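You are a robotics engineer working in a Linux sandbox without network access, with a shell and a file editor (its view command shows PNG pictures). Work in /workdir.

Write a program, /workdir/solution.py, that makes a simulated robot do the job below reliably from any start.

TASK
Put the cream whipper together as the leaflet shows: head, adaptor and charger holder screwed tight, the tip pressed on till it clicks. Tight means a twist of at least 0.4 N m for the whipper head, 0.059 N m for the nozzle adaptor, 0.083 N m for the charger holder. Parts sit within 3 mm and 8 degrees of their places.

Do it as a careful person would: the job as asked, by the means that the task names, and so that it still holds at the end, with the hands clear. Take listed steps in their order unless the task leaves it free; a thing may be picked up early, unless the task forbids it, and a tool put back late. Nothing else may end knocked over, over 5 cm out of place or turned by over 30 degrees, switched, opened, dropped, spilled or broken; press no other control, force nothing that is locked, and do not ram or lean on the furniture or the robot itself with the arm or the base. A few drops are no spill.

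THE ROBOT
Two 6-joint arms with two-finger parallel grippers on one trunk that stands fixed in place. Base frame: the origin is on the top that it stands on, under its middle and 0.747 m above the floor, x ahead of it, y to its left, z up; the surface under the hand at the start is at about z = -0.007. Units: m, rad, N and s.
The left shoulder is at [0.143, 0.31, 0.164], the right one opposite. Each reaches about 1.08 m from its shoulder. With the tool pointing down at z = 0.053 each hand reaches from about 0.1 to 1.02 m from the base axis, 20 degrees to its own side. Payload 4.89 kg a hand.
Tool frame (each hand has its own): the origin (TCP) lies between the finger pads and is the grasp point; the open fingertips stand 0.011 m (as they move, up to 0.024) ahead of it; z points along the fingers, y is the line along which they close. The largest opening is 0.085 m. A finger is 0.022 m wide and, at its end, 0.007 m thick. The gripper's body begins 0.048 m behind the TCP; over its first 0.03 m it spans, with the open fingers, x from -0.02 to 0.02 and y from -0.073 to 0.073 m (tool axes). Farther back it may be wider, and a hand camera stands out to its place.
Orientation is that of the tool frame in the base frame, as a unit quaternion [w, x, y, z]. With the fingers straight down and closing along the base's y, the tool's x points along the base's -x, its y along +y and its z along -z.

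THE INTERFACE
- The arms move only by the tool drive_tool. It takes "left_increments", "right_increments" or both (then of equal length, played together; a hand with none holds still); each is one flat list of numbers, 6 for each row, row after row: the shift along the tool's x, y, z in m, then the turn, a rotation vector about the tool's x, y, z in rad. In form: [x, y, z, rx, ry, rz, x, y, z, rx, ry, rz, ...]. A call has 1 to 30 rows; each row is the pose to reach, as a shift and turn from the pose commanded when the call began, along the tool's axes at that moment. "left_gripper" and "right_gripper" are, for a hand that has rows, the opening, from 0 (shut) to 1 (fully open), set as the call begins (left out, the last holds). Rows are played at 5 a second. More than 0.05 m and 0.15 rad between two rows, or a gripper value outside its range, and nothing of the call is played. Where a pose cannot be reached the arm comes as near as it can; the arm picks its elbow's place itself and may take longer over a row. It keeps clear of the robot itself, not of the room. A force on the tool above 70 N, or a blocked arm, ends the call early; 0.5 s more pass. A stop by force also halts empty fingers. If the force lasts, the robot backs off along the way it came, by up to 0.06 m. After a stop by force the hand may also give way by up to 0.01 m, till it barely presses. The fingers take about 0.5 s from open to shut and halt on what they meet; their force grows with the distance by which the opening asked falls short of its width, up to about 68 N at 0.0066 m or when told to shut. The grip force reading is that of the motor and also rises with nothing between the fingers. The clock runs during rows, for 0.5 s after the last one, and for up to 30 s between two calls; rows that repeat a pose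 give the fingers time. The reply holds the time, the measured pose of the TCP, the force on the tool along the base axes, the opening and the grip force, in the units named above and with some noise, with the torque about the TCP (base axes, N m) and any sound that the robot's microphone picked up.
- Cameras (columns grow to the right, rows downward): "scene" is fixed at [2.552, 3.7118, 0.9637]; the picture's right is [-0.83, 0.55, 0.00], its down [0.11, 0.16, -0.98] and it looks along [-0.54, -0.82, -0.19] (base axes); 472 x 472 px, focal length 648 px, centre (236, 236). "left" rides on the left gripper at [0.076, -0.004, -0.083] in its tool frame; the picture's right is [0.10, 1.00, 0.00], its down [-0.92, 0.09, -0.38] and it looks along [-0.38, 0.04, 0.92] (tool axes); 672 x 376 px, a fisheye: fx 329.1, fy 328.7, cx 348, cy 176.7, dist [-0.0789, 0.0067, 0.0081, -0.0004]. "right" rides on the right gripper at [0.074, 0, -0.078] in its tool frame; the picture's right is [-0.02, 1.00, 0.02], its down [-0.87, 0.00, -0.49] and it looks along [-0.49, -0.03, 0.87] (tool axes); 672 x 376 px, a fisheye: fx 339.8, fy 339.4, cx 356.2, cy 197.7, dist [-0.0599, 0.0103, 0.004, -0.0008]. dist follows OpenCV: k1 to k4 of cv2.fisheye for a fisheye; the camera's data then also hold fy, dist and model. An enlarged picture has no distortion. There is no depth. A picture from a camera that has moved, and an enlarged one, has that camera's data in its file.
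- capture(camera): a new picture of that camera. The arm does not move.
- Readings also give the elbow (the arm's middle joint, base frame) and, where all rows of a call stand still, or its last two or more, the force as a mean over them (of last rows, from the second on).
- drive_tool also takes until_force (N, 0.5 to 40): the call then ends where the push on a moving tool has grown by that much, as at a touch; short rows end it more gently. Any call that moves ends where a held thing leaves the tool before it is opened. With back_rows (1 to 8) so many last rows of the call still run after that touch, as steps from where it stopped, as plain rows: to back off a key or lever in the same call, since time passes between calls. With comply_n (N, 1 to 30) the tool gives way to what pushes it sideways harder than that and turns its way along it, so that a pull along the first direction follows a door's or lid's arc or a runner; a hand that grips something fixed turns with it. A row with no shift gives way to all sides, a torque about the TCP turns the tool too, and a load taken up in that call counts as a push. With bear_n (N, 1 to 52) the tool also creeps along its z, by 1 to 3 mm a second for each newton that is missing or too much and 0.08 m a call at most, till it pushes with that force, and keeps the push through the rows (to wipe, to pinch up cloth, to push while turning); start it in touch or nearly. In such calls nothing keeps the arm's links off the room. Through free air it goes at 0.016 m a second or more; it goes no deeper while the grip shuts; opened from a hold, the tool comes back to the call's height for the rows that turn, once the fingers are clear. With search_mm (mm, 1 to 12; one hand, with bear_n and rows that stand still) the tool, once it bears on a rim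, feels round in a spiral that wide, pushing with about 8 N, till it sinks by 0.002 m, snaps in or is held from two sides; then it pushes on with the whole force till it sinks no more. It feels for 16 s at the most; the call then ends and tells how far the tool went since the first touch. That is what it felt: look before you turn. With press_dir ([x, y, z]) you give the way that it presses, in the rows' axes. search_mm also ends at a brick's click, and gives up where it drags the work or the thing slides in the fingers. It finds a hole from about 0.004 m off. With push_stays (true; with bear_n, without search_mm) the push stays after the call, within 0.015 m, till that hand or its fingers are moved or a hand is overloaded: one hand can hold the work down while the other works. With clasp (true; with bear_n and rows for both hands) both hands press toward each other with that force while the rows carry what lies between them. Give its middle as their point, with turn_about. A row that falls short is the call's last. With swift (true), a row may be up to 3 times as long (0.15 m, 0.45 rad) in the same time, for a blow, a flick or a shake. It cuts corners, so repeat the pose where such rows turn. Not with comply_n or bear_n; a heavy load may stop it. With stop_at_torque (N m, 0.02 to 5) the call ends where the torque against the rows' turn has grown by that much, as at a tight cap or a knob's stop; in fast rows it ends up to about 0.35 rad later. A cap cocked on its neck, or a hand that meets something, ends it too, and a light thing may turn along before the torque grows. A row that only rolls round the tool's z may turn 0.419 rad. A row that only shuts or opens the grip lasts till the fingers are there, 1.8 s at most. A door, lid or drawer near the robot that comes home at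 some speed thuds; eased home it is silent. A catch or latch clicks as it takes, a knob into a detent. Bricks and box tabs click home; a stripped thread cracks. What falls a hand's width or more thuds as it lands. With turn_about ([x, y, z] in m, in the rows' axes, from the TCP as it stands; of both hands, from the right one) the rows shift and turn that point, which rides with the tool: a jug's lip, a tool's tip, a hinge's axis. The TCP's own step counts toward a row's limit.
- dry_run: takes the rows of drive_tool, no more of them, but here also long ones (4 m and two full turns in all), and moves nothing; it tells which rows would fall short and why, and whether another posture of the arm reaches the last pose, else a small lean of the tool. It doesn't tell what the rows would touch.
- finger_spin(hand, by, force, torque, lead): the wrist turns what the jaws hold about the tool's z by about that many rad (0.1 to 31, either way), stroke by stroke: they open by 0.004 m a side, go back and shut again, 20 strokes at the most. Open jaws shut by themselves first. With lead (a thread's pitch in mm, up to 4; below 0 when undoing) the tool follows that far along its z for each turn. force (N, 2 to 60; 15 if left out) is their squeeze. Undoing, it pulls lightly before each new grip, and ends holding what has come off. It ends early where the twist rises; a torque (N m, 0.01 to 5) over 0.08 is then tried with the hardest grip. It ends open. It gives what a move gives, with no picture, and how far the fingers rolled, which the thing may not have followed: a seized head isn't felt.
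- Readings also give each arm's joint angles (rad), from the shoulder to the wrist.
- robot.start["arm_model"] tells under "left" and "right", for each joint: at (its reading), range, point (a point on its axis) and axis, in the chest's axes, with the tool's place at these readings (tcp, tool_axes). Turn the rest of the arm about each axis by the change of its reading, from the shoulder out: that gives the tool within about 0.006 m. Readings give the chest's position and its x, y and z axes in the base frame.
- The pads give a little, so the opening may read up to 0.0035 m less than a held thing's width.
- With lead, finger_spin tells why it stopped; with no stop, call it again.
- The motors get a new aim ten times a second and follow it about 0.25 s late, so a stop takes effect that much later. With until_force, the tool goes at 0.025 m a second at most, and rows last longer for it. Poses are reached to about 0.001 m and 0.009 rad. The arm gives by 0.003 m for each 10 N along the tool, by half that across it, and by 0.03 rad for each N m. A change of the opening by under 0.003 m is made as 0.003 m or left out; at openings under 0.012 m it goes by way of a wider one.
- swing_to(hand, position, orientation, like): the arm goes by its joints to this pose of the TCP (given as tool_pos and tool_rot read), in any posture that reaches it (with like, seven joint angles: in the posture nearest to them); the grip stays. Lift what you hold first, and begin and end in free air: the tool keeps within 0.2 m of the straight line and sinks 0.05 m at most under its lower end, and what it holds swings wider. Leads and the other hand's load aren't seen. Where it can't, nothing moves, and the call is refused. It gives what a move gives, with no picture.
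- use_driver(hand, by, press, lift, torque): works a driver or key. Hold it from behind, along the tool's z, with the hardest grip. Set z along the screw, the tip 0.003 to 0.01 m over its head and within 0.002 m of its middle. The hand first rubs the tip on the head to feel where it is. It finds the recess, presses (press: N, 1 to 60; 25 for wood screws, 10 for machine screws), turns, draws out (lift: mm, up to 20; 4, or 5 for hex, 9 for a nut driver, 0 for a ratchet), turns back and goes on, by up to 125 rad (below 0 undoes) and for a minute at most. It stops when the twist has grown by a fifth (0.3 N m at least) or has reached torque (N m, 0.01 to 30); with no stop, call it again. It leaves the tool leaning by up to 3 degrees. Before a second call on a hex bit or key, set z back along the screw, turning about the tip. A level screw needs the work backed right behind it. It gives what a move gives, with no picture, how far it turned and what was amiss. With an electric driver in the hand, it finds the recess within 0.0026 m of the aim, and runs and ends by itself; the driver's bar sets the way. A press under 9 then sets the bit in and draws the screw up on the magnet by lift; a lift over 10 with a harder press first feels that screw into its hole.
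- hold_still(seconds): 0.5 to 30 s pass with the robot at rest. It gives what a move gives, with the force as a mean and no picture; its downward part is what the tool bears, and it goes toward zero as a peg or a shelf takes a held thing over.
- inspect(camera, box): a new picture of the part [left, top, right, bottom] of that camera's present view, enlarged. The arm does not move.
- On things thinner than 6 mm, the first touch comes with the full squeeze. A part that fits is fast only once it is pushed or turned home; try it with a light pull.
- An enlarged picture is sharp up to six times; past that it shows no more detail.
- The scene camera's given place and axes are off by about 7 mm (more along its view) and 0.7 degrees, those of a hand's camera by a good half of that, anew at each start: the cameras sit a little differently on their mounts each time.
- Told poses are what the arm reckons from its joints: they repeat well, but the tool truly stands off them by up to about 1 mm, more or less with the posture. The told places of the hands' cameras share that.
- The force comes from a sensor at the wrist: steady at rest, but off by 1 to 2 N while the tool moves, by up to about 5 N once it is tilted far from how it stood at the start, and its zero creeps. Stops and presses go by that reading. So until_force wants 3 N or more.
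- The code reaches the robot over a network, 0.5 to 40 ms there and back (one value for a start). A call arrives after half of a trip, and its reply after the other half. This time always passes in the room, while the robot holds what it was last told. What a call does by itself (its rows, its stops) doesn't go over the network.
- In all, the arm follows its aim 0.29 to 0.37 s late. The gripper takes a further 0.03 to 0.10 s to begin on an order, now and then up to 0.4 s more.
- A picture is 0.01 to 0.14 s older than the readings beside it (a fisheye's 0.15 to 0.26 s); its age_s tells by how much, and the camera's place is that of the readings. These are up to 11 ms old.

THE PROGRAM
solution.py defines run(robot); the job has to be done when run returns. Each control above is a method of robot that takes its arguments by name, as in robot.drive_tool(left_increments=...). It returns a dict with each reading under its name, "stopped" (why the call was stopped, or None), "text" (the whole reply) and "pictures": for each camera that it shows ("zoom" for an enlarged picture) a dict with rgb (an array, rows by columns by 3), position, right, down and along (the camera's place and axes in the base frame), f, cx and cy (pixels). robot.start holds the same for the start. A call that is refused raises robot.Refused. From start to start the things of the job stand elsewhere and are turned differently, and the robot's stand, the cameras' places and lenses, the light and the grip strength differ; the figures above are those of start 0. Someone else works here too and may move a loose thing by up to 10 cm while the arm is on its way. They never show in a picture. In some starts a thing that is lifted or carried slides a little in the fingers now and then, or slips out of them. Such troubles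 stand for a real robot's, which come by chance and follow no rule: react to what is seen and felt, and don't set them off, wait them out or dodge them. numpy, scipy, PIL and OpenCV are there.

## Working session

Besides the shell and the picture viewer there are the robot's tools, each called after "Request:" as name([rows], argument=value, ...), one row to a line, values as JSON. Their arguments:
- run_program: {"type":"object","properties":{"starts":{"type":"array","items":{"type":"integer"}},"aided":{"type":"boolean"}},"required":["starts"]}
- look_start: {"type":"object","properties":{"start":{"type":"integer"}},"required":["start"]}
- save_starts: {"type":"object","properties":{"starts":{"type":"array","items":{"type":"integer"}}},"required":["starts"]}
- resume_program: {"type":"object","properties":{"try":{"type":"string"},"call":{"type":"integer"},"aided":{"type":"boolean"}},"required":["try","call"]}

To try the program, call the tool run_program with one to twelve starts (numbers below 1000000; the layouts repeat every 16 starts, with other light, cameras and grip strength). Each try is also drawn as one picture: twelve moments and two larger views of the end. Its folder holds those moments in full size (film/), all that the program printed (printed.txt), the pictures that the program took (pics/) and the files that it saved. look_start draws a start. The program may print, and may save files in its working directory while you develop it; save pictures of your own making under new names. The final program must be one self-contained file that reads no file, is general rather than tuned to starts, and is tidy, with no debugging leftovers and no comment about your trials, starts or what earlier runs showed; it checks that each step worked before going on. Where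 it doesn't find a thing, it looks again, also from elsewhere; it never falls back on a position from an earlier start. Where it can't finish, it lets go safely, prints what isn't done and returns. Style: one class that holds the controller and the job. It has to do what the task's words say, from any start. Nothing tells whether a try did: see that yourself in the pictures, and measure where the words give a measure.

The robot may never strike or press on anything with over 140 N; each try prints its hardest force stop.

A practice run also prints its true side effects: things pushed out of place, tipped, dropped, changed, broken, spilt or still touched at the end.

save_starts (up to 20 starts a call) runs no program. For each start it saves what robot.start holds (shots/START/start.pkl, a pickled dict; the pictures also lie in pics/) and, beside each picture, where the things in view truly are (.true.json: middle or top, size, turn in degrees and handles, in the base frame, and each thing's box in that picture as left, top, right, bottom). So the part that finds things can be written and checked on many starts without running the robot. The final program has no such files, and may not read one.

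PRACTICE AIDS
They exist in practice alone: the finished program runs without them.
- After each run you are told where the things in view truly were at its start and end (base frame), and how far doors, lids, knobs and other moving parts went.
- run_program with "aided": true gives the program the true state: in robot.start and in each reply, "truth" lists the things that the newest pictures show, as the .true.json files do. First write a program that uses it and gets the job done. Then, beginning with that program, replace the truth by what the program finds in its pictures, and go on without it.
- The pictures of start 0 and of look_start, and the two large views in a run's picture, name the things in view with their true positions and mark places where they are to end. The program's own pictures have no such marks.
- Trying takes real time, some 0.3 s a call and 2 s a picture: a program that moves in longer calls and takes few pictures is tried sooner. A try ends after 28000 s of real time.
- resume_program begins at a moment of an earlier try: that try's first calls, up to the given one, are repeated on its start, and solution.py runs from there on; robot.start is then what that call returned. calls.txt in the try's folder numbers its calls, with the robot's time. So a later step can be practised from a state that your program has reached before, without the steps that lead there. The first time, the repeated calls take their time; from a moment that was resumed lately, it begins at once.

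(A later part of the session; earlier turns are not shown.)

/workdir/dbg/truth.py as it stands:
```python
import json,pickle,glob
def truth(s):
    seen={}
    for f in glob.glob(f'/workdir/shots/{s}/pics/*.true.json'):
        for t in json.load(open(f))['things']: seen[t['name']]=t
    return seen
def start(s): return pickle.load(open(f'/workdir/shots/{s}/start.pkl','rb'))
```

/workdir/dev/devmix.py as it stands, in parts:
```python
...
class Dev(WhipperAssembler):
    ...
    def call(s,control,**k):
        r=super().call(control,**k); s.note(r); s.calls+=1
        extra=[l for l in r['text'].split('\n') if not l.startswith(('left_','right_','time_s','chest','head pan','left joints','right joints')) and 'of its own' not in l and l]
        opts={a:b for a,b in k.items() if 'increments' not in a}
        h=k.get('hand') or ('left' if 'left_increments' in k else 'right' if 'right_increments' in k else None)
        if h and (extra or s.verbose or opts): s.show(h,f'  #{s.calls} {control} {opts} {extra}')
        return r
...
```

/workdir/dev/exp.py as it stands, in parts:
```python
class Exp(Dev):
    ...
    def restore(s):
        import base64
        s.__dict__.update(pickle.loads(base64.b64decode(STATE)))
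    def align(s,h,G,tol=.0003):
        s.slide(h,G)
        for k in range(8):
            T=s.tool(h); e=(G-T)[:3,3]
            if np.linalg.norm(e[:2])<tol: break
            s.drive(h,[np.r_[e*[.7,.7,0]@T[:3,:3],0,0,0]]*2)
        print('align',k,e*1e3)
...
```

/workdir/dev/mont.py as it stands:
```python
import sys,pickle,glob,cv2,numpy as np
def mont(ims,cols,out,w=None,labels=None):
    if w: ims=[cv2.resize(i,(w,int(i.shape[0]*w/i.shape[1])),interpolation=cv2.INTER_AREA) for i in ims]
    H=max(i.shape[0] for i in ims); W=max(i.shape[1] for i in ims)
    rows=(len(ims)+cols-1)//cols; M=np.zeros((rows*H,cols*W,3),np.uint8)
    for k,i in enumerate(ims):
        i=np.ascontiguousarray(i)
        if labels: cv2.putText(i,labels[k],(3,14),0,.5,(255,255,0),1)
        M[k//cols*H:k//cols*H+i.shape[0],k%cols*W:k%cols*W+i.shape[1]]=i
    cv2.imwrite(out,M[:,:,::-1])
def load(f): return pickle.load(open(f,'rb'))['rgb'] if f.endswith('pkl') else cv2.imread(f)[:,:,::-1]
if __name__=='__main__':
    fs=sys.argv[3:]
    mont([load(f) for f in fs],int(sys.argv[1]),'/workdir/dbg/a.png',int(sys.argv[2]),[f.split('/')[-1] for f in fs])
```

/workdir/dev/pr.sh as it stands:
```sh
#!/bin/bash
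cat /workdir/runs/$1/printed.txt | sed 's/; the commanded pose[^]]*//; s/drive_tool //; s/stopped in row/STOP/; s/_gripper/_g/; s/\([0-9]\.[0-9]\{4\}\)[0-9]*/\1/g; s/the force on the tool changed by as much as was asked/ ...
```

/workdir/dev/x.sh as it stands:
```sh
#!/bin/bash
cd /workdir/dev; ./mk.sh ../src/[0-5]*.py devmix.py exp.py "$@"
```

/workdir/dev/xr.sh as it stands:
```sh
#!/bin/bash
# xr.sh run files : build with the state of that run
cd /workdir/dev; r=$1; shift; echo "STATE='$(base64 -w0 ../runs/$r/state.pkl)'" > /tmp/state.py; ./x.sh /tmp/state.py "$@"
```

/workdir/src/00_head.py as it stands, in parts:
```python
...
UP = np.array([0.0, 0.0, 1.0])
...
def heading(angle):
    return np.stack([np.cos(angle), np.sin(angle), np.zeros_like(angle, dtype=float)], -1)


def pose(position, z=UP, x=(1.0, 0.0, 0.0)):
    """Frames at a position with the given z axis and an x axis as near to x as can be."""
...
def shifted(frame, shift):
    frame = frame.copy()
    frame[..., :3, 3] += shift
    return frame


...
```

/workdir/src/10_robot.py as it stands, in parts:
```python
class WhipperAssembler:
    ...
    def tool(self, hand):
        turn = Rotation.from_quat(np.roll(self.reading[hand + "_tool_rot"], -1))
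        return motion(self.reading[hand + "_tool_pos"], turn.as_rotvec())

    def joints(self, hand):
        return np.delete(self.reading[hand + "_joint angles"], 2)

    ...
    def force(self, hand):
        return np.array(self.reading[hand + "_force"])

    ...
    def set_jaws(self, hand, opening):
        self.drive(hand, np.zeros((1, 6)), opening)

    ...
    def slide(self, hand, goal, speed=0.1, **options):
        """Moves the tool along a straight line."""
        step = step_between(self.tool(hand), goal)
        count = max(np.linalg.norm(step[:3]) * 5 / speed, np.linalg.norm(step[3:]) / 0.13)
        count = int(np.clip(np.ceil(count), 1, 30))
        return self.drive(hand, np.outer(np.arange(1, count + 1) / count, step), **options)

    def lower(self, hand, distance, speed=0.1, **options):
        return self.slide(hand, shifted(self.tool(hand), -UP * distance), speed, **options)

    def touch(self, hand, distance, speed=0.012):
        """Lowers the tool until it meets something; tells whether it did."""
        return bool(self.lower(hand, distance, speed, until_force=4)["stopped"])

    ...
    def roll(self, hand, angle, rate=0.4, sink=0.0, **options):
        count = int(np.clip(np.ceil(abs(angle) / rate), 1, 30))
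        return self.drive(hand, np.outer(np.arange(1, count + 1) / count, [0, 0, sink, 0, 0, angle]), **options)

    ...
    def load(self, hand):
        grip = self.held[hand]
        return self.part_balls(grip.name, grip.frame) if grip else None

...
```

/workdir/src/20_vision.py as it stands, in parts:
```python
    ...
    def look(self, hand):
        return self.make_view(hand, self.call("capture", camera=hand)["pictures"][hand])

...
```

View /workdir/dbg/a.png

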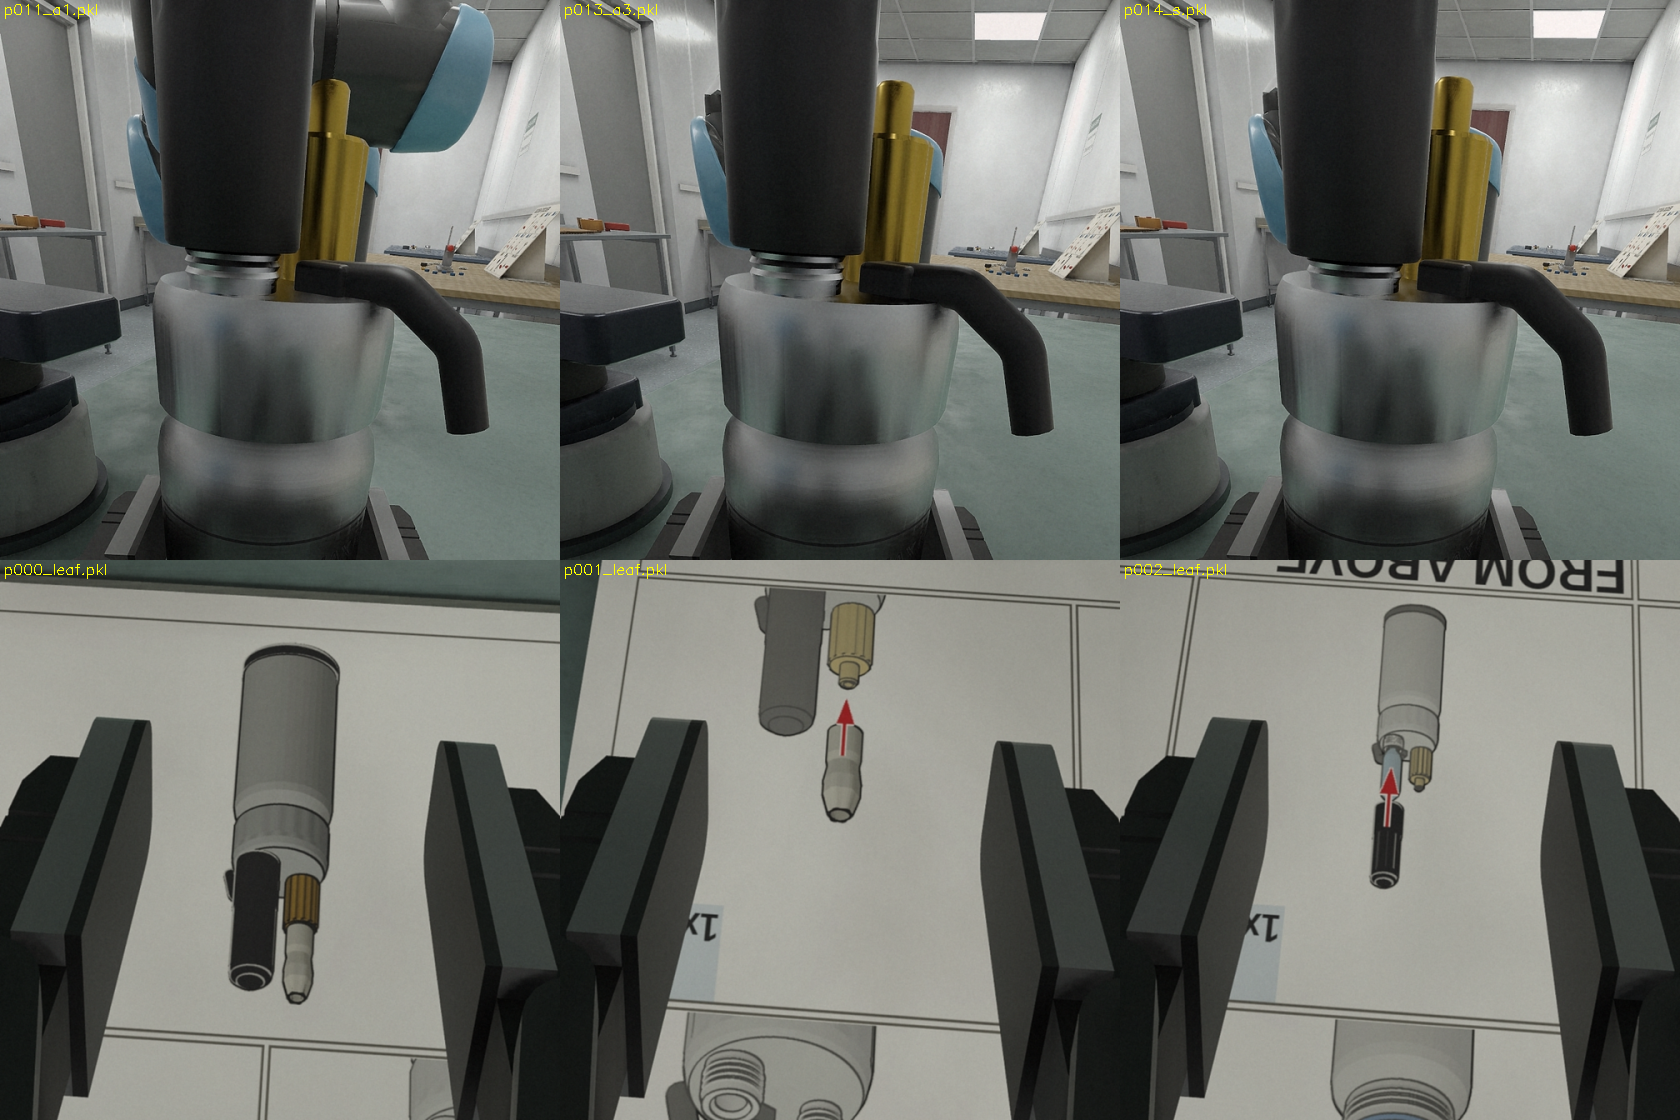

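View /workdir/runs/029_start18/film.png

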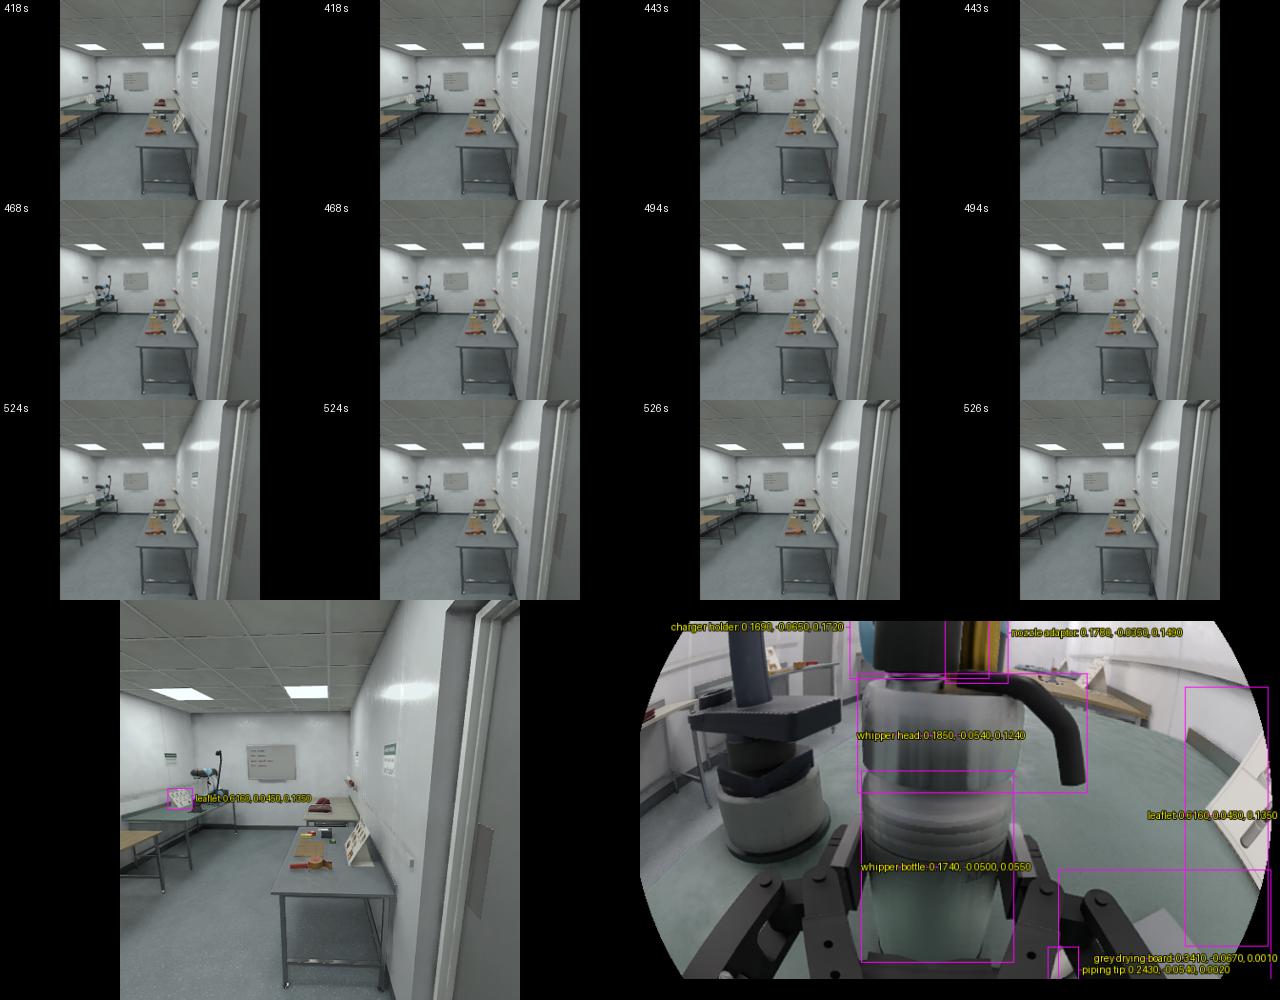

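```bash
cd /workdir && cat shots/18/pics/000_right.true.json | head -c 3000; echo; python3 - <<'E'
import sys; sys.path.insert(0,'dbg')
from truth import *
for s in range(16):
    t=truth(s); print(s,{k.split()[-1]:(v['size'][2]) for k,v in t.items() if k.split()[-1] in('bottle','holder','head')}, [v['centre'] for k,v in t.items() if 'bottle' in k])
E
```

```text
{"time_s": 0.0, "things": [{"name": "whipper bottle", "centre": [0.174, -0.05, 0.055], "size": [0.057, 0.057, 0.122], "yaw": 169.0, "tilt": 0, "foot_top_z": [-0.006, 0.116], "box": [314, -147, 355, -139]}, {"name": "head gasket", "centre": [0.218, 0.086, -0.001], "size": [0.044, 0.044, 0.009], "yaw": 171.0, "tilt": 0, "foot_top_z": [-0.006, 0.003], "box": [411, -132, 456, -102]}, {"name": "valve piston", "centre": [0.472, 0.073, 0.005], "size": [0.011, 0.011, 0.022], "yaw": -18.0, "tilt": 0, "foot_top_z": [-0.006, 0.015], "box": [412, 26, 425, 37]}, {"name": "gas charger", "centre": [0.291, 0.095, 0.024], "size": [0.017, 0.017, 0.061], "yaw": -32.0, "tilt": 0, "foot_top_z": [-0.006, 0.055], "box": [426, -101, 467, -71]}, {"name": "whipper head", "centre": [0.392, 0.113, 0.014], "size": [0.055, 0.078, 0.04], "yaw": -67.0, "tilt": 0, "foot_top_z": [-0.006, 0.033], "box": [420, -50, 485, 16]}, {"name": "charger holder", "centre": [0.251, 0.317, 0.006], "size": [0.025, 0.025, 0.072], "yaw": 2.0, "tilt": 90, "foot_top_z": [-0.006, 0.019], "box": [530, -83, 596, -10]}, {"name": "piping tip", "centre": [0.243, -0.054, 0.002], "size": [0.016, 0.016, 0.04], "yaw": 50.0, "tilt": 89, "foot_top_z": [-0.007, 0.01], "box": [312, -132, 343, -113]}, {"name": "leaflet", "centre": [0.616, 0.045, 0.135], "size": [0.447, 0.205, 0.282], "yaw": -85.0, "tilt": 0, "foot_top_z": [-0.006, 0.276], "box": [167, 67, 613, 337]}, {"name": "grey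 drying board", "centre": [0.341, -0.067, 0.001], "size": [0.141, 0.056, 0.015], "yaw": -56.0, "tilt": 180, "foot_top_z": [-0.006, 0.009], "box": [242, -105, 381, -26]}]}
0 {'bottle': 0.123, 'head': 0.04, 'holder': 0.072} [[0.237, 0.254, 0.055]]
1 {'bottle': 0.131, 'head': 0.042, 'holder': 0.077} [[0.195, 0.161, 0.063]]
2 {'bottle': 0.122, 'head': 0.04, 'holder': 0.072} [[0.174, -0.05, 0.055]]
3 {'bottle': 0.123, 'head': 0.04, 'holder': 0.072} [[0.232, -0.325, 0.061]]
4 {'bottle': 0.123, 'head': 0.04, 'holder': 0.072} [[0.486, 0.048, 0.059]]
5 {'bottle': 0.127, 'head': 0.041, 'holder': 0.074} [[0.548, -0.268, 0.059]]
6 {'bottle': 0.129, 'head': 0.042, 'holder': 0.076} [[0.199, -0.382, 0.06]]
7 {'bottle': 0.129, 'head': 0.042, 'holder': 0.075} [[0.231, -0.258, 0.063]]
8 {'bottle': 0.13, 'head': 0.042, 'holder': 0.076} [[0.396, 0.245, 0.061]]
9 {'bottle': 0.122, 'head': 0.04, 'holder': 0.072} [[0.316, -0.28, 0.059]]
10 {'bottle': 0.127, 'head': 0.041, 'holder': 0.074} [[0.318, -0.26, 0.059]]
11 {'bottle': 0.129, 'head': 0.042, 'holder': 0.075} [[0.381, -0.519, 0.063]]
12 {'bottle': 0.125, 'head': 0.04, 'holder': 0.073} [[0.195, -0.038, 0.054]]
13 {'bottle': 0.127, 'head': 0.041, 'holder': 0.074} [[0.319, -0.37, 0.059]]
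14 {'bottle': 0.136, 'head': 0.044, 'holder': 0.08} [[0.216, -0.394, 0.06]]
15 {'bottle': 0.127, 'head': 0.041, 'holder': 0.074} [[0.252, -0.029, 0.055]]
```

```bash
cd /workdir && python3 dev/mont.py 2 800 runs/031_start18/p003_leaf.pkl runs/031_start18/p004_leaf.pkl; for r in 030 032 033 034 035; do echo == $r; tail -n 22 runs/${r}_start18/solution.py | grep -v STATE | sed -n '/^def run/,$p' | cut -c1-260; dev/pr.sh ${r}_start18 150 | grep -i -E "TRUE holder|^\(|^[0-9]" | head -12; done
```

```text
== 030
def run(robot):
    d=Exp(robot); d.restore(); W,H='left','right'
    def rep(look):
        m=d.reading['left_ft_torque']
        if look: d.look(H)
        print('%.0f'%np.degrees(d.joints(W)[5]),m[2],d.force(W)[2],*([d.truth[n]['yaw'] for n in('holder','head','charger')]+[d.truth['holder']['foot_top_z'],d.truth['holder']['tilt']] if look else []),end='\n' if look else ' | ')
    d.set_jaws(W,0); rep(1)
    for k in range(12): d.drive(W,[[0,0,0,0,0,.025],[0,0,0,0,0,.05]]); rep(k%3==2)
    for k in range(12): d.roll(W,-.4,.1,-.00013); rep(k%3==2)
    d.set_jaws(W,.035); d.set_jaws(W,0)
    for k in range(13): d.roll(W,.4,.1,.00013); rep(k%3==2)
    rep(1)
41 0.01 0.0 | 63 0.01 -0.1 | 86 0.02 -0.1 2.0 -107.0 -102.0 [0.137,0.209] 0
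109 -0.02 0.1 | 132 0.01 -0.3 | 155 0.01 -0.1 71.0 -107.0 -102.0 [0.137,0.209] 0
132 0.01 -0.3 | 109 0.01 -0.2 | 86 0.02 -0.2 2.0 -107.0 -102.0 [0.137,0.209] 0
63 0.01 -0.3 | 41 0.02 0.0 | 18 0.02 0.0 -67.0 -107.0 -102.0 [0.137,0.208] 0
== 032
def run(robot):
    d=Exp(robot); d.restore(); W,H='left','right'
    F=d.parts['head']; P=placed(F,(.006,.006,.031))
    d.snap(H,P,.014,'h')
    for a in (60,90,120,0,270):
        w=F[:3,:3]@heading(np.radians(a))
        for t in (.7,.5,.3,0):
            z=-UP*np.cos(t)-w*np.sin(t)
            if d.travel(W,pose(P+w*.04+UP*.075,z,w)): break
        d.snap(W,P,.018,'w%d'%a)
== 033
def run(robot):
    d=Exp(robot); d.restore(); W,H='left','right'
    d.lower(W,-.04); d.parts['adaptor']=pose(d.seat('adaptor',2)); d.parts['head']=d.parts['head']@motion(turn=(0,0,-.05))
    d.bring(W,'holder'); d.regrip(W,'holder',.044)
    for k in range(3):
        r=d.call('finger_spin',hand=W,by=15,force=15,torque=.16,lead=2.); d.watch(H,'s','holder','head')
        if 'stopped' in r['text']: break
   TRUE holder [0.169,-0.064,0.231] yaw 118.0 tilt 1 [0.195,0.267]
   TRUE holder [0.169,-0.064,0.173] yaw 118.0 tilt 0 [0.138,0.209]
   TRUE holder [0.17,-0.065,0.173] yaw 118.0 tilt 0 [0.138,0.209]
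   TRUE holder [0.17,-0.065,0.173] yaw 118.0 tilt 0 [0.138,0.209]
   TRUE holder [0.17,-0.065,0.172] yaw 165.0 tilt 0 [0.136,0.207]
== 034
def run(robot):
    d=Exp(robot); d.restore(); W,H='left','right'; d.show=lambda *a:None
    def rep(tag):
        m=d.reading['left_ft_torque']; f=d.force(W); d.look(H); t=d.truth['holder']
        print(tag,'%.0f'%np.degrees(d.joints(W)[5]),d.tool(W)[:3,3],f,m,t['centre'],t['yaw'],t['tilt'],t['foot_top_z'],d.truth['head']['yaw'])
    T=d.tool(W); d.roll(W,-3.5); d.set_jaws(W,0); d.roll(W,-.5,.2); rep('back')
    d.roll(W,1.,.1,bear_n=35,stop_at_torque=.2); rep('C')
    d.set_jaws(W,.035); d.set_jaws(W,0); d.roll(W,-.8,.2); rep('back')
    away=d.parts['head'][:3,:3]@unit([10,-8,0]); d.slide(W,shifted(d.tool(W),away*.003)); rep('side')
    d.roll(W,1.6,.1,.0005,stop_at_torque=.2); rep('B')
    d.slide(W,shifted(d.tool(W),-away*.003)); rep('centre')
    r=d.call('finger_spin',hand=W,by=-12,force=15,lead=-2.); print(r['text'].split('\n')[-3:]); rep('undone')
    d.set_jaws(W,0); d.lower(W,-.012,.02,until_force=8); rep('lifted'); d.roll(W,d.joints(W)[5]-1.); d.touch(W,.02,.005); rep('down')
    r=d.call('finger_spin',hand=W,by=25,force=15,lead=2.,torque=.12); print(r['text'].split('\n')[-3:]); rep('A')
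== 035
def run(robot):
    d=Exp(robot); d.restore(); W,H='left','right'; d.show=lambda *a:None
    P=placed(d.parts['head'],(.012,.003,.033))
    def rep(tag):
        m=d.reading['left_ft_torque']; f=d.force(W); d.snap(H,P,.018,tag); t=d.truth['holder']
        print(tag,'%.0f'%np.degrees(d.joints(W)[5]),d.tool(W)[:3,3],f,m[2],t['centre'][:2],t['yaw'],t['tilt'],t['foot_top_z'],d.truth['head']['yaw'])
    def spin(**k): r=d.call('finger_spin',hand=W,force=15,**k); print(r['fingers rolled'],r['text'].split('\n')[-1][:30],end=' ')
    def off(): spin(by=-25,lead=-2.); d.set_jaws(W,0); d.lower(W,-.006,.02,until_force=8); d.roll(W,d.joints(W)[5]-1.)
    away=d.parts['head'][:3,:3]@unit([10,-8,0])
    rep('start'); off(); d.lower(W,.008); d.slide(W,shifted(d.tool(W),away*.0015)); rep('off'); d.touch(W,.01,.005); rep('down'); spin(by=25,lead=2.,torque=.12); rep('A')
    d.slide(W,shifted(d.tool(W),-away*.0015))
    off(); d.lower(W,-.005); d.set_jaws(W,.036); rep('drop'); d.lower(W,.017); spin(by=25,lead=2.,torque=.12); rep('B')
    d.roll(W,d.joints(W)[5]-2.8); d.set_jaws(W,0)
    for k in range(4): d.roll(W,.6,.1,.0002); rep('C')
5.428 stopped: the twist at the wris A -35 [ 0.1688 -0.0656  0.2079] [ 0.4 -0.2  0. ] 0.02 [0.169,-0.066] 163.0 0 [0.136,0.208] -106.0
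5.445 stopped: the twist at the wris B -39 [ 0.169  -0.0657  0.207 ] [ 0.4 -0.1  0.2] 0.02 [0.169,-0.066] 99.0 0 [0.136,0.207] -110.0
```

View /workdir/dbg/a.png

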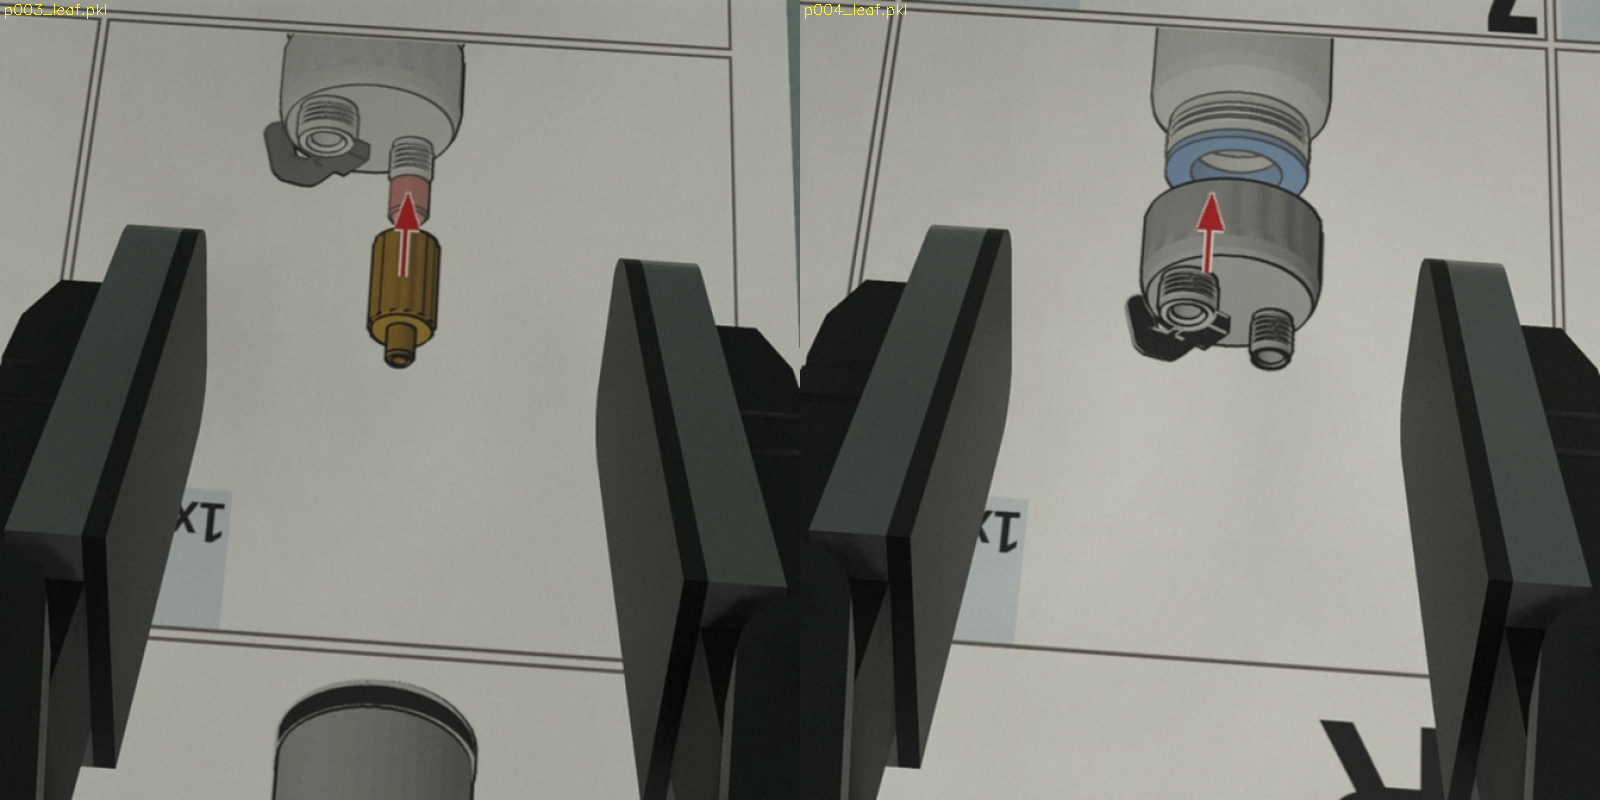

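```bash
cd /workdir && cat > dev/e19.py <<'E'
def run(robot):
    d=Exp(robot); d.restore(); W,H='left','right'; d.show=lambda *a:None
    def rel(): d.look(H); t=d.truth['holder']; return (t['yaw']-d.truth['head']['yaw'])%360,t['foot_top_z'],t['centre'][2],t['tilt'],d.truth['head']['tilt']
    def spin(**k): return d.call('finger_spin',hand=W,force=15,**k)['fingers rolled']
    def q6(q): d.roll(W,d.joints(W)[5]-q)
    T=d.tool(W)
    for yaw in (330,40,110):
        spin(by=-25,lead=-2.); d.set_jaws(W,0); d.lower(W,-.006,.02,until_force=8); y=rel()[0]
        a=np.radians((y-yaw+180)%360-180)
        if abs(d.joints(W)[5]-a)>2.9: a-=np.sign(a)*2*np.pi
        d.roll(W,a); d.touch(W,.015,.008); d.set_jaws(W,.035); a=rel(); q6(1.)
        d.align(W,pose(T[:3,3]+UP*.002,-UP,d.tool(W)[:3,0])); r=spin(by=25,lead=2.,torque=.07); print(a,r,rel())
    for deg in (-40,140,50,230):
        d.set_jaws(W,.035); q6(1.5); d.align(W,pose(T[:3,3],-UP,d.tool(W)[:3,0])); d.set_jaws(W,0); d.roll(W,-.8,.2); a=rel()
        away=d.parts['head'][:3,:3]@heading(np.radians(deg)); d.slide(W,shifted(d.tool(W),away*.008)); f=d.force(W); m=d.reading['left_ft_torque']
        s=d.roll(W,2.5,.1,.0008,stop_at_torque=.25)['stopped']; print(deg,a,f,m,bool(s),d.reading['left_ft_torque'],rel())
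        d.slide(W,shifted(d.tool(W),-away*.008))
E
dev/xr.sh 028_start18 e19.py 2>&1; ls runs/02[5-9]_start18/state.pkl; dev/xr.sh 029_start18 e19.py
```

```text
base64: ../runs/028_start18/state.pkl: No such file or directory
runs/025_start18/state.pkl
runs/029_start18/state.pkl
```

Request:
resume_program(try="029_start18", call=335, aided=true)

```text
start 18: the program ran to its end; ended at 729 s after 107 calls; force stops 0; side effects: whipper bottle is still touched; picture: runs/037_start18/film.png
truly, at the start (base frame, m): whipper bottle middle [0.174, -0.05, 0.055], turned 169.0 degrees; head gasket middle [0.218, 0.086, -0.001], turned 171.0 degrees; valve piston middle [0.472, 0.073, 0.005], turned -18.0 degrees; gas charger middle [0.291, 0.095, 0.024], turned -32.0 degrees; whipper head middle [0.392, 0.113, 0.014], turned -67.0 degrees; charger holder middle [0.251, 0.317, 0.006], turned 2.0 degrees; piping tip middle [0.243, -0.054, 0.002], turned 50.0 degrees; leaflet middle [0.616, 0.045, 0.135], turned -85.0 degrees; grey drying board middle [0.341, -0.067, 0.001], turned -56.0 degrees
truly, at the end (base frame, m): whipper bottle middle [0.175, -0.053, 0.058], turned 163.0 degrees; whipper head middle [0.181, -0.049, 0.128], turned -14.0 degrees; nozzle adaptor middle [0.164, -0.06, 0.153], turned 57.0 degrees; charger holder middle [0.195, -0.07, 0.173], turned -21.0 degrees; piping tip middle [0.243, -0.054, 0.002], turned 50.0 degrees; grey drying board middle [0.341, -0.067, 0.001], turned -56.0 degrees; leaflet middle [0.616, 0.045, 0.135], turned -85.0 degrees
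align 0 [0.  0.1 0.1]
(330.0, [0.138, 0.209], 0.173, 0, 0) 5.672 (359.0, [0.136, 0.207], 0.172, 0, 0)
align 2 [0.  0.  0.4]
(60.0, [0.135, 0.21], 0.172, 6, 6) 0.0 (36.0, [0.136, 0.21], 0.173, 5, 5)
align 7 [-0.7  0.1  0. ]
(353.0, [0.134, 0.21], 0.172, 9, 9) 0.0 (356.0, [0.134, 0.211], 0.172, 11, 11)
align 2 [ 0.1  0.1 -0.8]
-40 (354.0, [0.135, 0.211], 0.173, 10, 10) [0.3 0.  0. ] [0.02, 0.07, 0.0] False [-0.01, 0.05, 0.01] (354.0, [0.135, 0.211], 0.173, 10, 10)
align 7 [-0.5  0.1  0.4]
140 (353.0, [0.135, 0.211], 0.173, 9, 9) [ 0.2 -0.6  0.1] [0.1, 0.04, 0.01] False [0.04, 0.05, 0.01] (353.0, [0.135, 0.211], 0.173, 9, 9)
align 6 [ 0.  -0.1 -0.2]
50 (352.0, [0.135, 0.211], 0.173, 8, 8) [-2.1  2.2  0. ] [0.01, 0.08, 0.04] False [0.08, 0.07, 0.04] (19.0, [0.135, 0.211], 0.173, 10, 10)
align 3 [0.  0.  0.7]
230 (353.0, [0.135, 0.211], 0.173, 7, 7) [ 0.7 -0.7  0.2] [0.11, 0.1, 0.02] False [0.07, 0.09, 0.01] (353.0, [0.135, 0.211], 0.173, 7, 7)
```

```bash
cd /workdir && sed -n '334,375p' runs/037_start18/calls.txt | cut -c1-220; ls runs/037_start18/pics | head -30
```

```text
334 524.9 s hold_still
335 524.9 s inspect
336 525.0 s capture
337 525.0 s capture
338 548.1 s finger_spin
339 548.9 s drive_tool
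340 549.9 s drive_tool
341 549.9 s capture
342 550.8 s drive_tool
343 553.2 s drive_tool
344 554.2 s drive_tool
345 554.2 s capture
346 555.8 s drive_tool
347 556.6 s drive_tool
348 584.0 s finger_spin
349 584.0 s capture
350 623.0 s finger_spin
351 623.8 s drive_tool
352 624.6 s drive_tool
353 624.6 s capture
354 625.6 s drive_tool
355 628.2 s drive_tool
356 629.4 s drive_tool
357 629.5 s capture
358 630.3 s drive_tool
359 631.1 s drive_tool
360 632.1 s drive_tool
361 633.1 s drive_tool
362 635.5 s finger_spin
363 635.5 s capture
364 637.6 s finger_spin
365 638.5 s drive_tool
366 639.5 s drive_tool
367 639.5 s capture
368 640.9 s drive_tool
369 643.7 s drive_tool
370 644.9 s drive_tool
371 644.9 s capture
372 646.4 s drive_tool
373 647.2 s drive_tool
374 648.2 s drive_tool
375 649.2 s drive_tool
386_zoom.json
386_zoom.png
387_left.json
387_left.png
388_right.json
388_right.png
392_right.json
392_right.png
397_right.json
397_right.png
402_right.json
402_right.png
407_right.json
407_right.png
411_right.json
411_right.png
417_right.json
417_right.png
421_right.json
421_right.png
425_right.json
425_right.png
438_right.json
438_right.png
446_right.json
446_right.png
449_right.json
449_right.png
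464_right.json
464_right.png
```

```bash
cd /workdir && python3 dev/mont.py 2 672 runs/037_start18/pics/{397,402,407,411}_right.png
```

```text
(no output)
```

View /workdir/dbg/a.png

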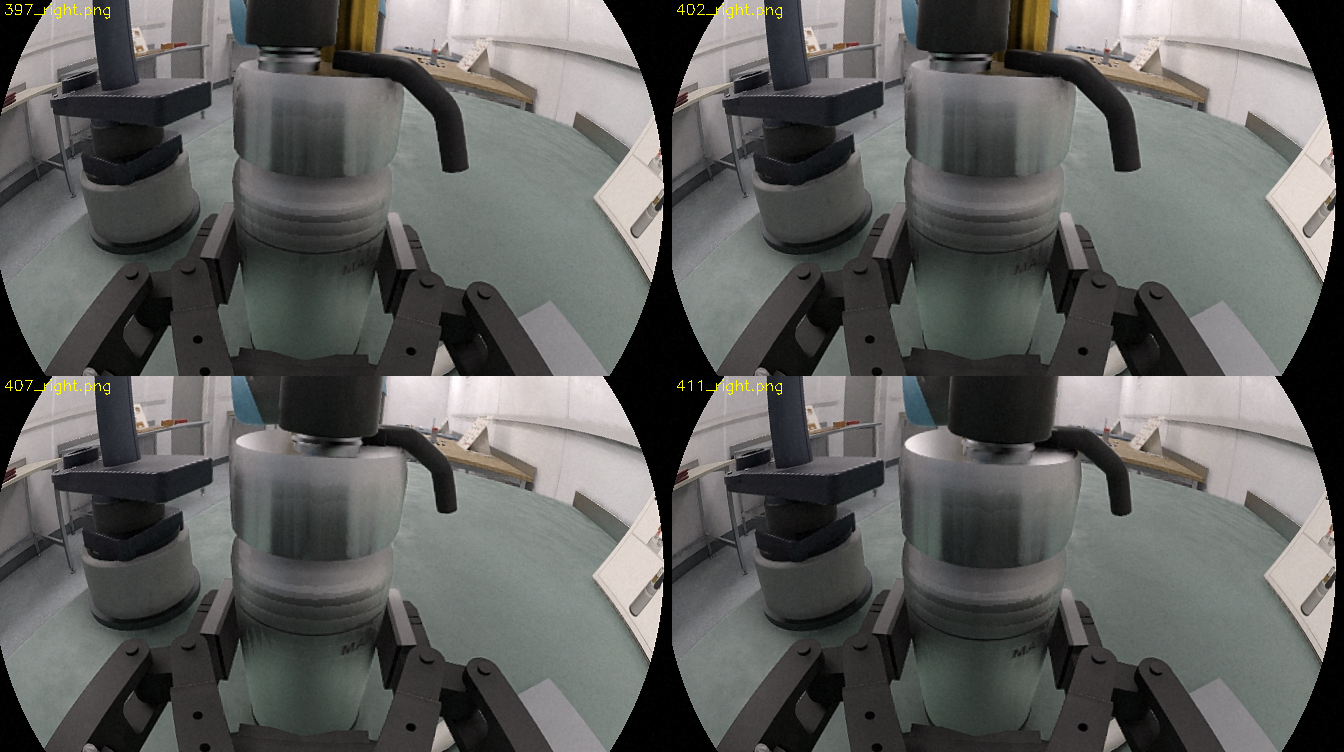

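```bash
cd /workdir
cat > dev/e19.py <<'E'
def run(robot):
    d=Exp(robot); d.restore(); W,H='left','right'; d.show=lambda *a:None
    def rel(): d.look(H); t=d.truth['holder']; return (t['yaw']-d.truth['head']['yaw'])%360,t['foot_top_z'],t['tilt'],d.truth['head']['yaw'],d.reading['left_ft_torque'][2]
    def q6(q): d.roll(W,d.joints(W)[5]-q)
    T=d.tool(W)
    def again():
        d.set_jaws(W,.035); q6(1.5); c=d.truth['holder']['centre']; d.slide(W,pose([c[0],c[1],T[2,3]],-UP,d.tool(W)[:3,0])); d.set_jaws(W,0)
    rel()
    for rate,o in ((.41,{}),(.44,dict(swift=True)),(1.2,dict(swift=True))):
        again(); d.roll(W,-1.,.2,stop_at_torque=.15)
        try: t=d.reading['time_s']; s=d.roll(W,3.5,rate,stop_at_torque=.2,**o)['stopped']; print(rate,bool(s),d.reading['time_s']-t,rel())
        except robot.Refused as e: print(e)
    for deg in (-40,140,50,230):
        again(); d.roll(W,-.6,.2,stop_at_torque=.15)
        away=d.parts['head'][:3,:3]@heading(np.radians(deg)); d.slide(W,shifted(d.tool(W),away*.006)); f=d.force(W); m=d.reading['left_ft_torque']
        s=d.roll(W,2.5,.1,.0008,stop_at_torque=.25)['stopped']; print(deg,f,m,bool(s),rel())
        d.slide(W,shifted(d.tool(W),-away*.006))
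E
dev/xr.sh 029_start18 e19.py
```

```text
(no output)
```

Request:
resume_program(try="029_start18", call=335, aided=true)

```text
start 18: the program ran to its end; ended at 586 s after 59 calls; force stops 0; side effects: whipper bottle is still touched; whipper holder is still touched; picture: runs/038_start18/film.png
truly, at the start (base frame, m): whipper bottle middle [0.174, -0.05, 0.055], turned 169.0 degrees; head gasket middle [0.218, 0.086, -0.001], turned 171.0 degrees; valve piston middle [0.472, 0.073, 0.005], turned -18.0 degrees; gas charger middle [0.291, 0.095, 0.024], turned -32.0 degrees; whipper head middle [0.392, 0.113, 0.014], turned -67.0 degrees; charger holder middle [0.251, 0.317, 0.006], turned 2.0 degrees; piping tip middle [0.243, -0.054, 0.002], turned 50.0 degrees; leaflet middle [0.616, 0.045, 0.135], turned -85.0 degrees; grey drying board middle [0.341, -0.067, 0.001], turned -56.0 degrees
truly, at the end (base frame, m): whipper bottle middle [0.177, -0.052, 0.055], turned 161.0 degrees; whipper head middle [0.188, -0.056, 0.124], turned -113.0 degrees; nozzle adaptor middle [0.184, -0.037, 0.149], turned -41.0 degrees; charger holder middle [0.172, -0.065, 0.172], turned 156.0 degrees; piping tip middle [0.243, -0.054, 0.002], turned 50.0 degrees; grey drying board middle [0.341, -0.067, 0.001], turned -56.0 degrees; leaflet middle [0.616, 0.045, 0.135], turned -85.0 degrees
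0.41 True 1.5 (280.0, [0.136, 0.208], 0, -108.0, 0.0)
0.44 True 1.400000000000091 (280.0, [0.136, 0.207], 0, -108.0, 0.0)
row 1 steps farther than a row can; nothing moved
-40 [4.9 3.7 0. ] [0.22, -0.18, 0.02] True (270.0, [0.136, 0.208], 1, -109.0, 0.0)
140 [-3.6 -4.  -0.1] [-0.17, 0.32, 0.03] True (271.0, [0.136, 0.208], 1, -110.0, 0.0)
50 [-3.6  4.3  2.2] [0.35, 0.27, 0.03] True (268.0, [0.136, 0.208], 1, -111.0, 0.02)
230 [ 4.6 -4.6  1.3] [-0.31, -0.13, 0.01] True (269.0, [0.136, 0.209], 1, -113.0, 0.0)
```

```bash
cd /workdir && python3 - <<'E'
import pickle,cv2,numpy as np
a=pickle.load(open('runs/031_start18/p000_leaf.pkl','rb'))['rgb'][260:550,240:440,:3][::-1,::-1]
b=pickle.load(open('runs/031_start18/p001_leaf.pkl','rb'))['rgb'][20:310,210:410,:3][::-1,::-1]
c=pickle.load(open('runs/029_start18/p014_s.pkl','rb'))['rgb'][0:580,150:650,:3]
im=np.hstack([cv2.resize(x,None,fx=3,fy=3,interpolation=cv2.INTER_CUBIC) for x in (a,b)]+[cv2.resize(c,None,fx=1.5,fy=1.5)])
cv2.imwrite('dbg/a.png',(255*(im/255.)**.7).astype(np.uint8)[:,:,::-1])
E
```

```text
(no output)
```

View /workdir/dbg/a.png

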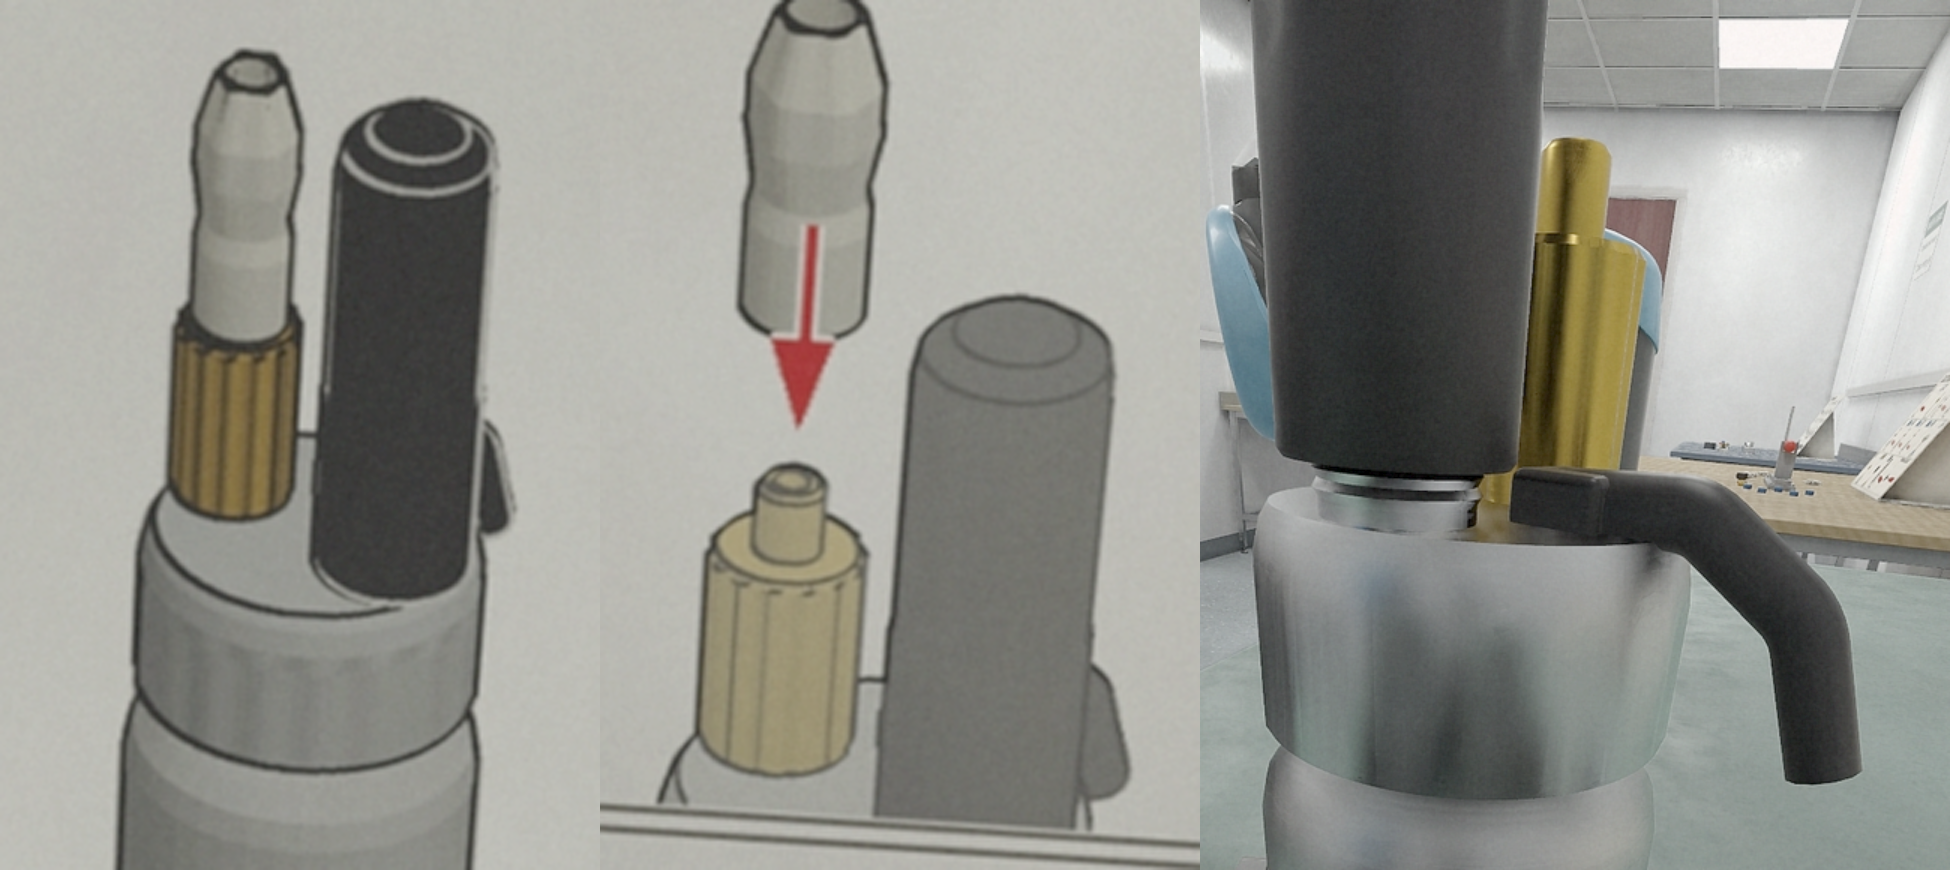

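```bash
cd /workdir && sed -n '326,336p' runs/029_start18/calls.txt; cat > dev/e19.py <<'E'
def run(robot):
    d=Exp(robot); d.restore(); W,H='left','right'
    d.show=lambda h,tag='':print(tag[:200]) if 'heard' in tag else None
    def rel(): d.look(H); t=d.truth['holder']; return (t['yaw']-d.truth['head']['yaw'])%360,t['foot_top_z'],d.truth['head']['yaw']
    def q6(q): d.roll(W,d.joints(W)[5]-q)
    def again(q): d.set_jaws(W,.035); q6(q); d.set_jaws(W,0)
    def on(tag,**o):
        a=rel(); tot=0
        for k in range(5):
            again(2.8); s=d.roll(W,4.,.25,0 if o and k==0 else .0013,stop_at_torque=.15,**(o if k==0 else {}))['stopped']; tot+=2.8-d.joints(W)[5]
            if s: break
        print(tag,a,'%.0f'%np.degrees(tot),rel())
    def off():
        for k in range(2): again(-2.8); d.roll(W,-4.,.25,-.0014,stop_at_torque=.2)
        d.lower(W,-.005,.02,until_force=8); print('off',rel()); d.touch(W,.012); d.set_jaws(W,.035); d.align(W,pose(T[:3,3],-UP,d.tool(W)[:3,0]))
    T=d.tool(W)
    for k in range(2): again(-2.8); d.roll(W,-4.,.2,bear_n=5); print('back',rel())
    on('backfirst'); off()
    on('push',bear_n=45); off()
    again(2.8); d.lower(W,-.001); d.roll(W,1.5,.1); print('hover',rel(),d.force(W)); on('hover')
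E
dev/xr.sh 029_start18 e19.py
```

```text
326 490.2 s drive_tool
327 493.6 s drive_tool
328 494.7 s drive_tool
329 495.5 s drive_tool
330 496.5 s drive_tool
331 497.5 s hold_still
332 497.5 s inspect
333 523.9 s finger_spin
334 524.9 s hold_still
335 524.9 s inspect
336 526.1 s drive_tool
```

Request:
resume_program(try="029_start18", call=332, aided=true)

```text
start 18: the program ran to its end; ended at 681 s after 106 calls; force stops 0; side effects: whipper bottle is still touched; whipper holder is still touched; picture: runs/039_start18/film.png
truly, at the start (base frame, m): whipper bottle middle [0.174, -0.05, 0.055], turned 169.0 degrees; head gasket middle [0.218, 0.086, -0.001], turned 171.0 degrees; valve piston middle [0.472, 0.073, 0.005], turned -18.0 degrees; gas charger middle [0.291, 0.095, 0.024], turned -32.0 degrees; whipper head middle [0.392, 0.113, 0.014], turned -67.0 degrees; charger holder middle [0.251, 0.317, 0.006], turned 2.0 degrees; piping tip middle [0.243, -0.054, 0.002], turned 50.0 degrees; leaflet middle [0.616, 0.045, 0.135], turned -85.0 degrees; grey drying board middle [0.341, -0.067, 0.001], turned -56.0 degrees
truly, at the end (base frame, m): whipper bottle middle [0.179, -0.059, 0.056], turned 154.0 degrees; whipper head middle [0.18, -0.075, 0.129], turned 180.0 degrees; nozzle adaptor middle [0.196, -0.064, 0.155], turned -97.0 degrees; charger holder middle [0.165, -0.065, 0.174], turned -60.0 degrees; piping tip middle [0.243, -0.054, 0.002], turned 50.0 degrees; grey drying board middle [0.341, -0.067, 0.001], turned -56.0 degrees; leaflet middle [0.616, 0.045, 0.135], turned -85.0 degrees
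back (157.0, [0.14, 0.214], -165.0)
back (282.0, [0.141, 0.213], -108.0)
backfirst (282.0, [0.141, 0.213], -108.0) 422 (322.0, [0.14, 0.214], 155.0)
off (51.0, [0.147, 0.221], 175.0)
align 7 [-0.1 -0.3  0.1]
push (50.0, [0.14, 0.214], 177.0) 657 (82.0, [0.138, 0.212], -92.0)
off (136.0, [0.142, 0.214], 8.0)
align 7 [ 0.3 -0.4 -0.6]
hover (115.0, [0.141, 0.213], 108.0) [ 0.5 -0.5 -0.3]
hover (115.0, [0.141, 0.213], 108.0) 1146 (120.0, [0.138, 0.211], 180.0)
```

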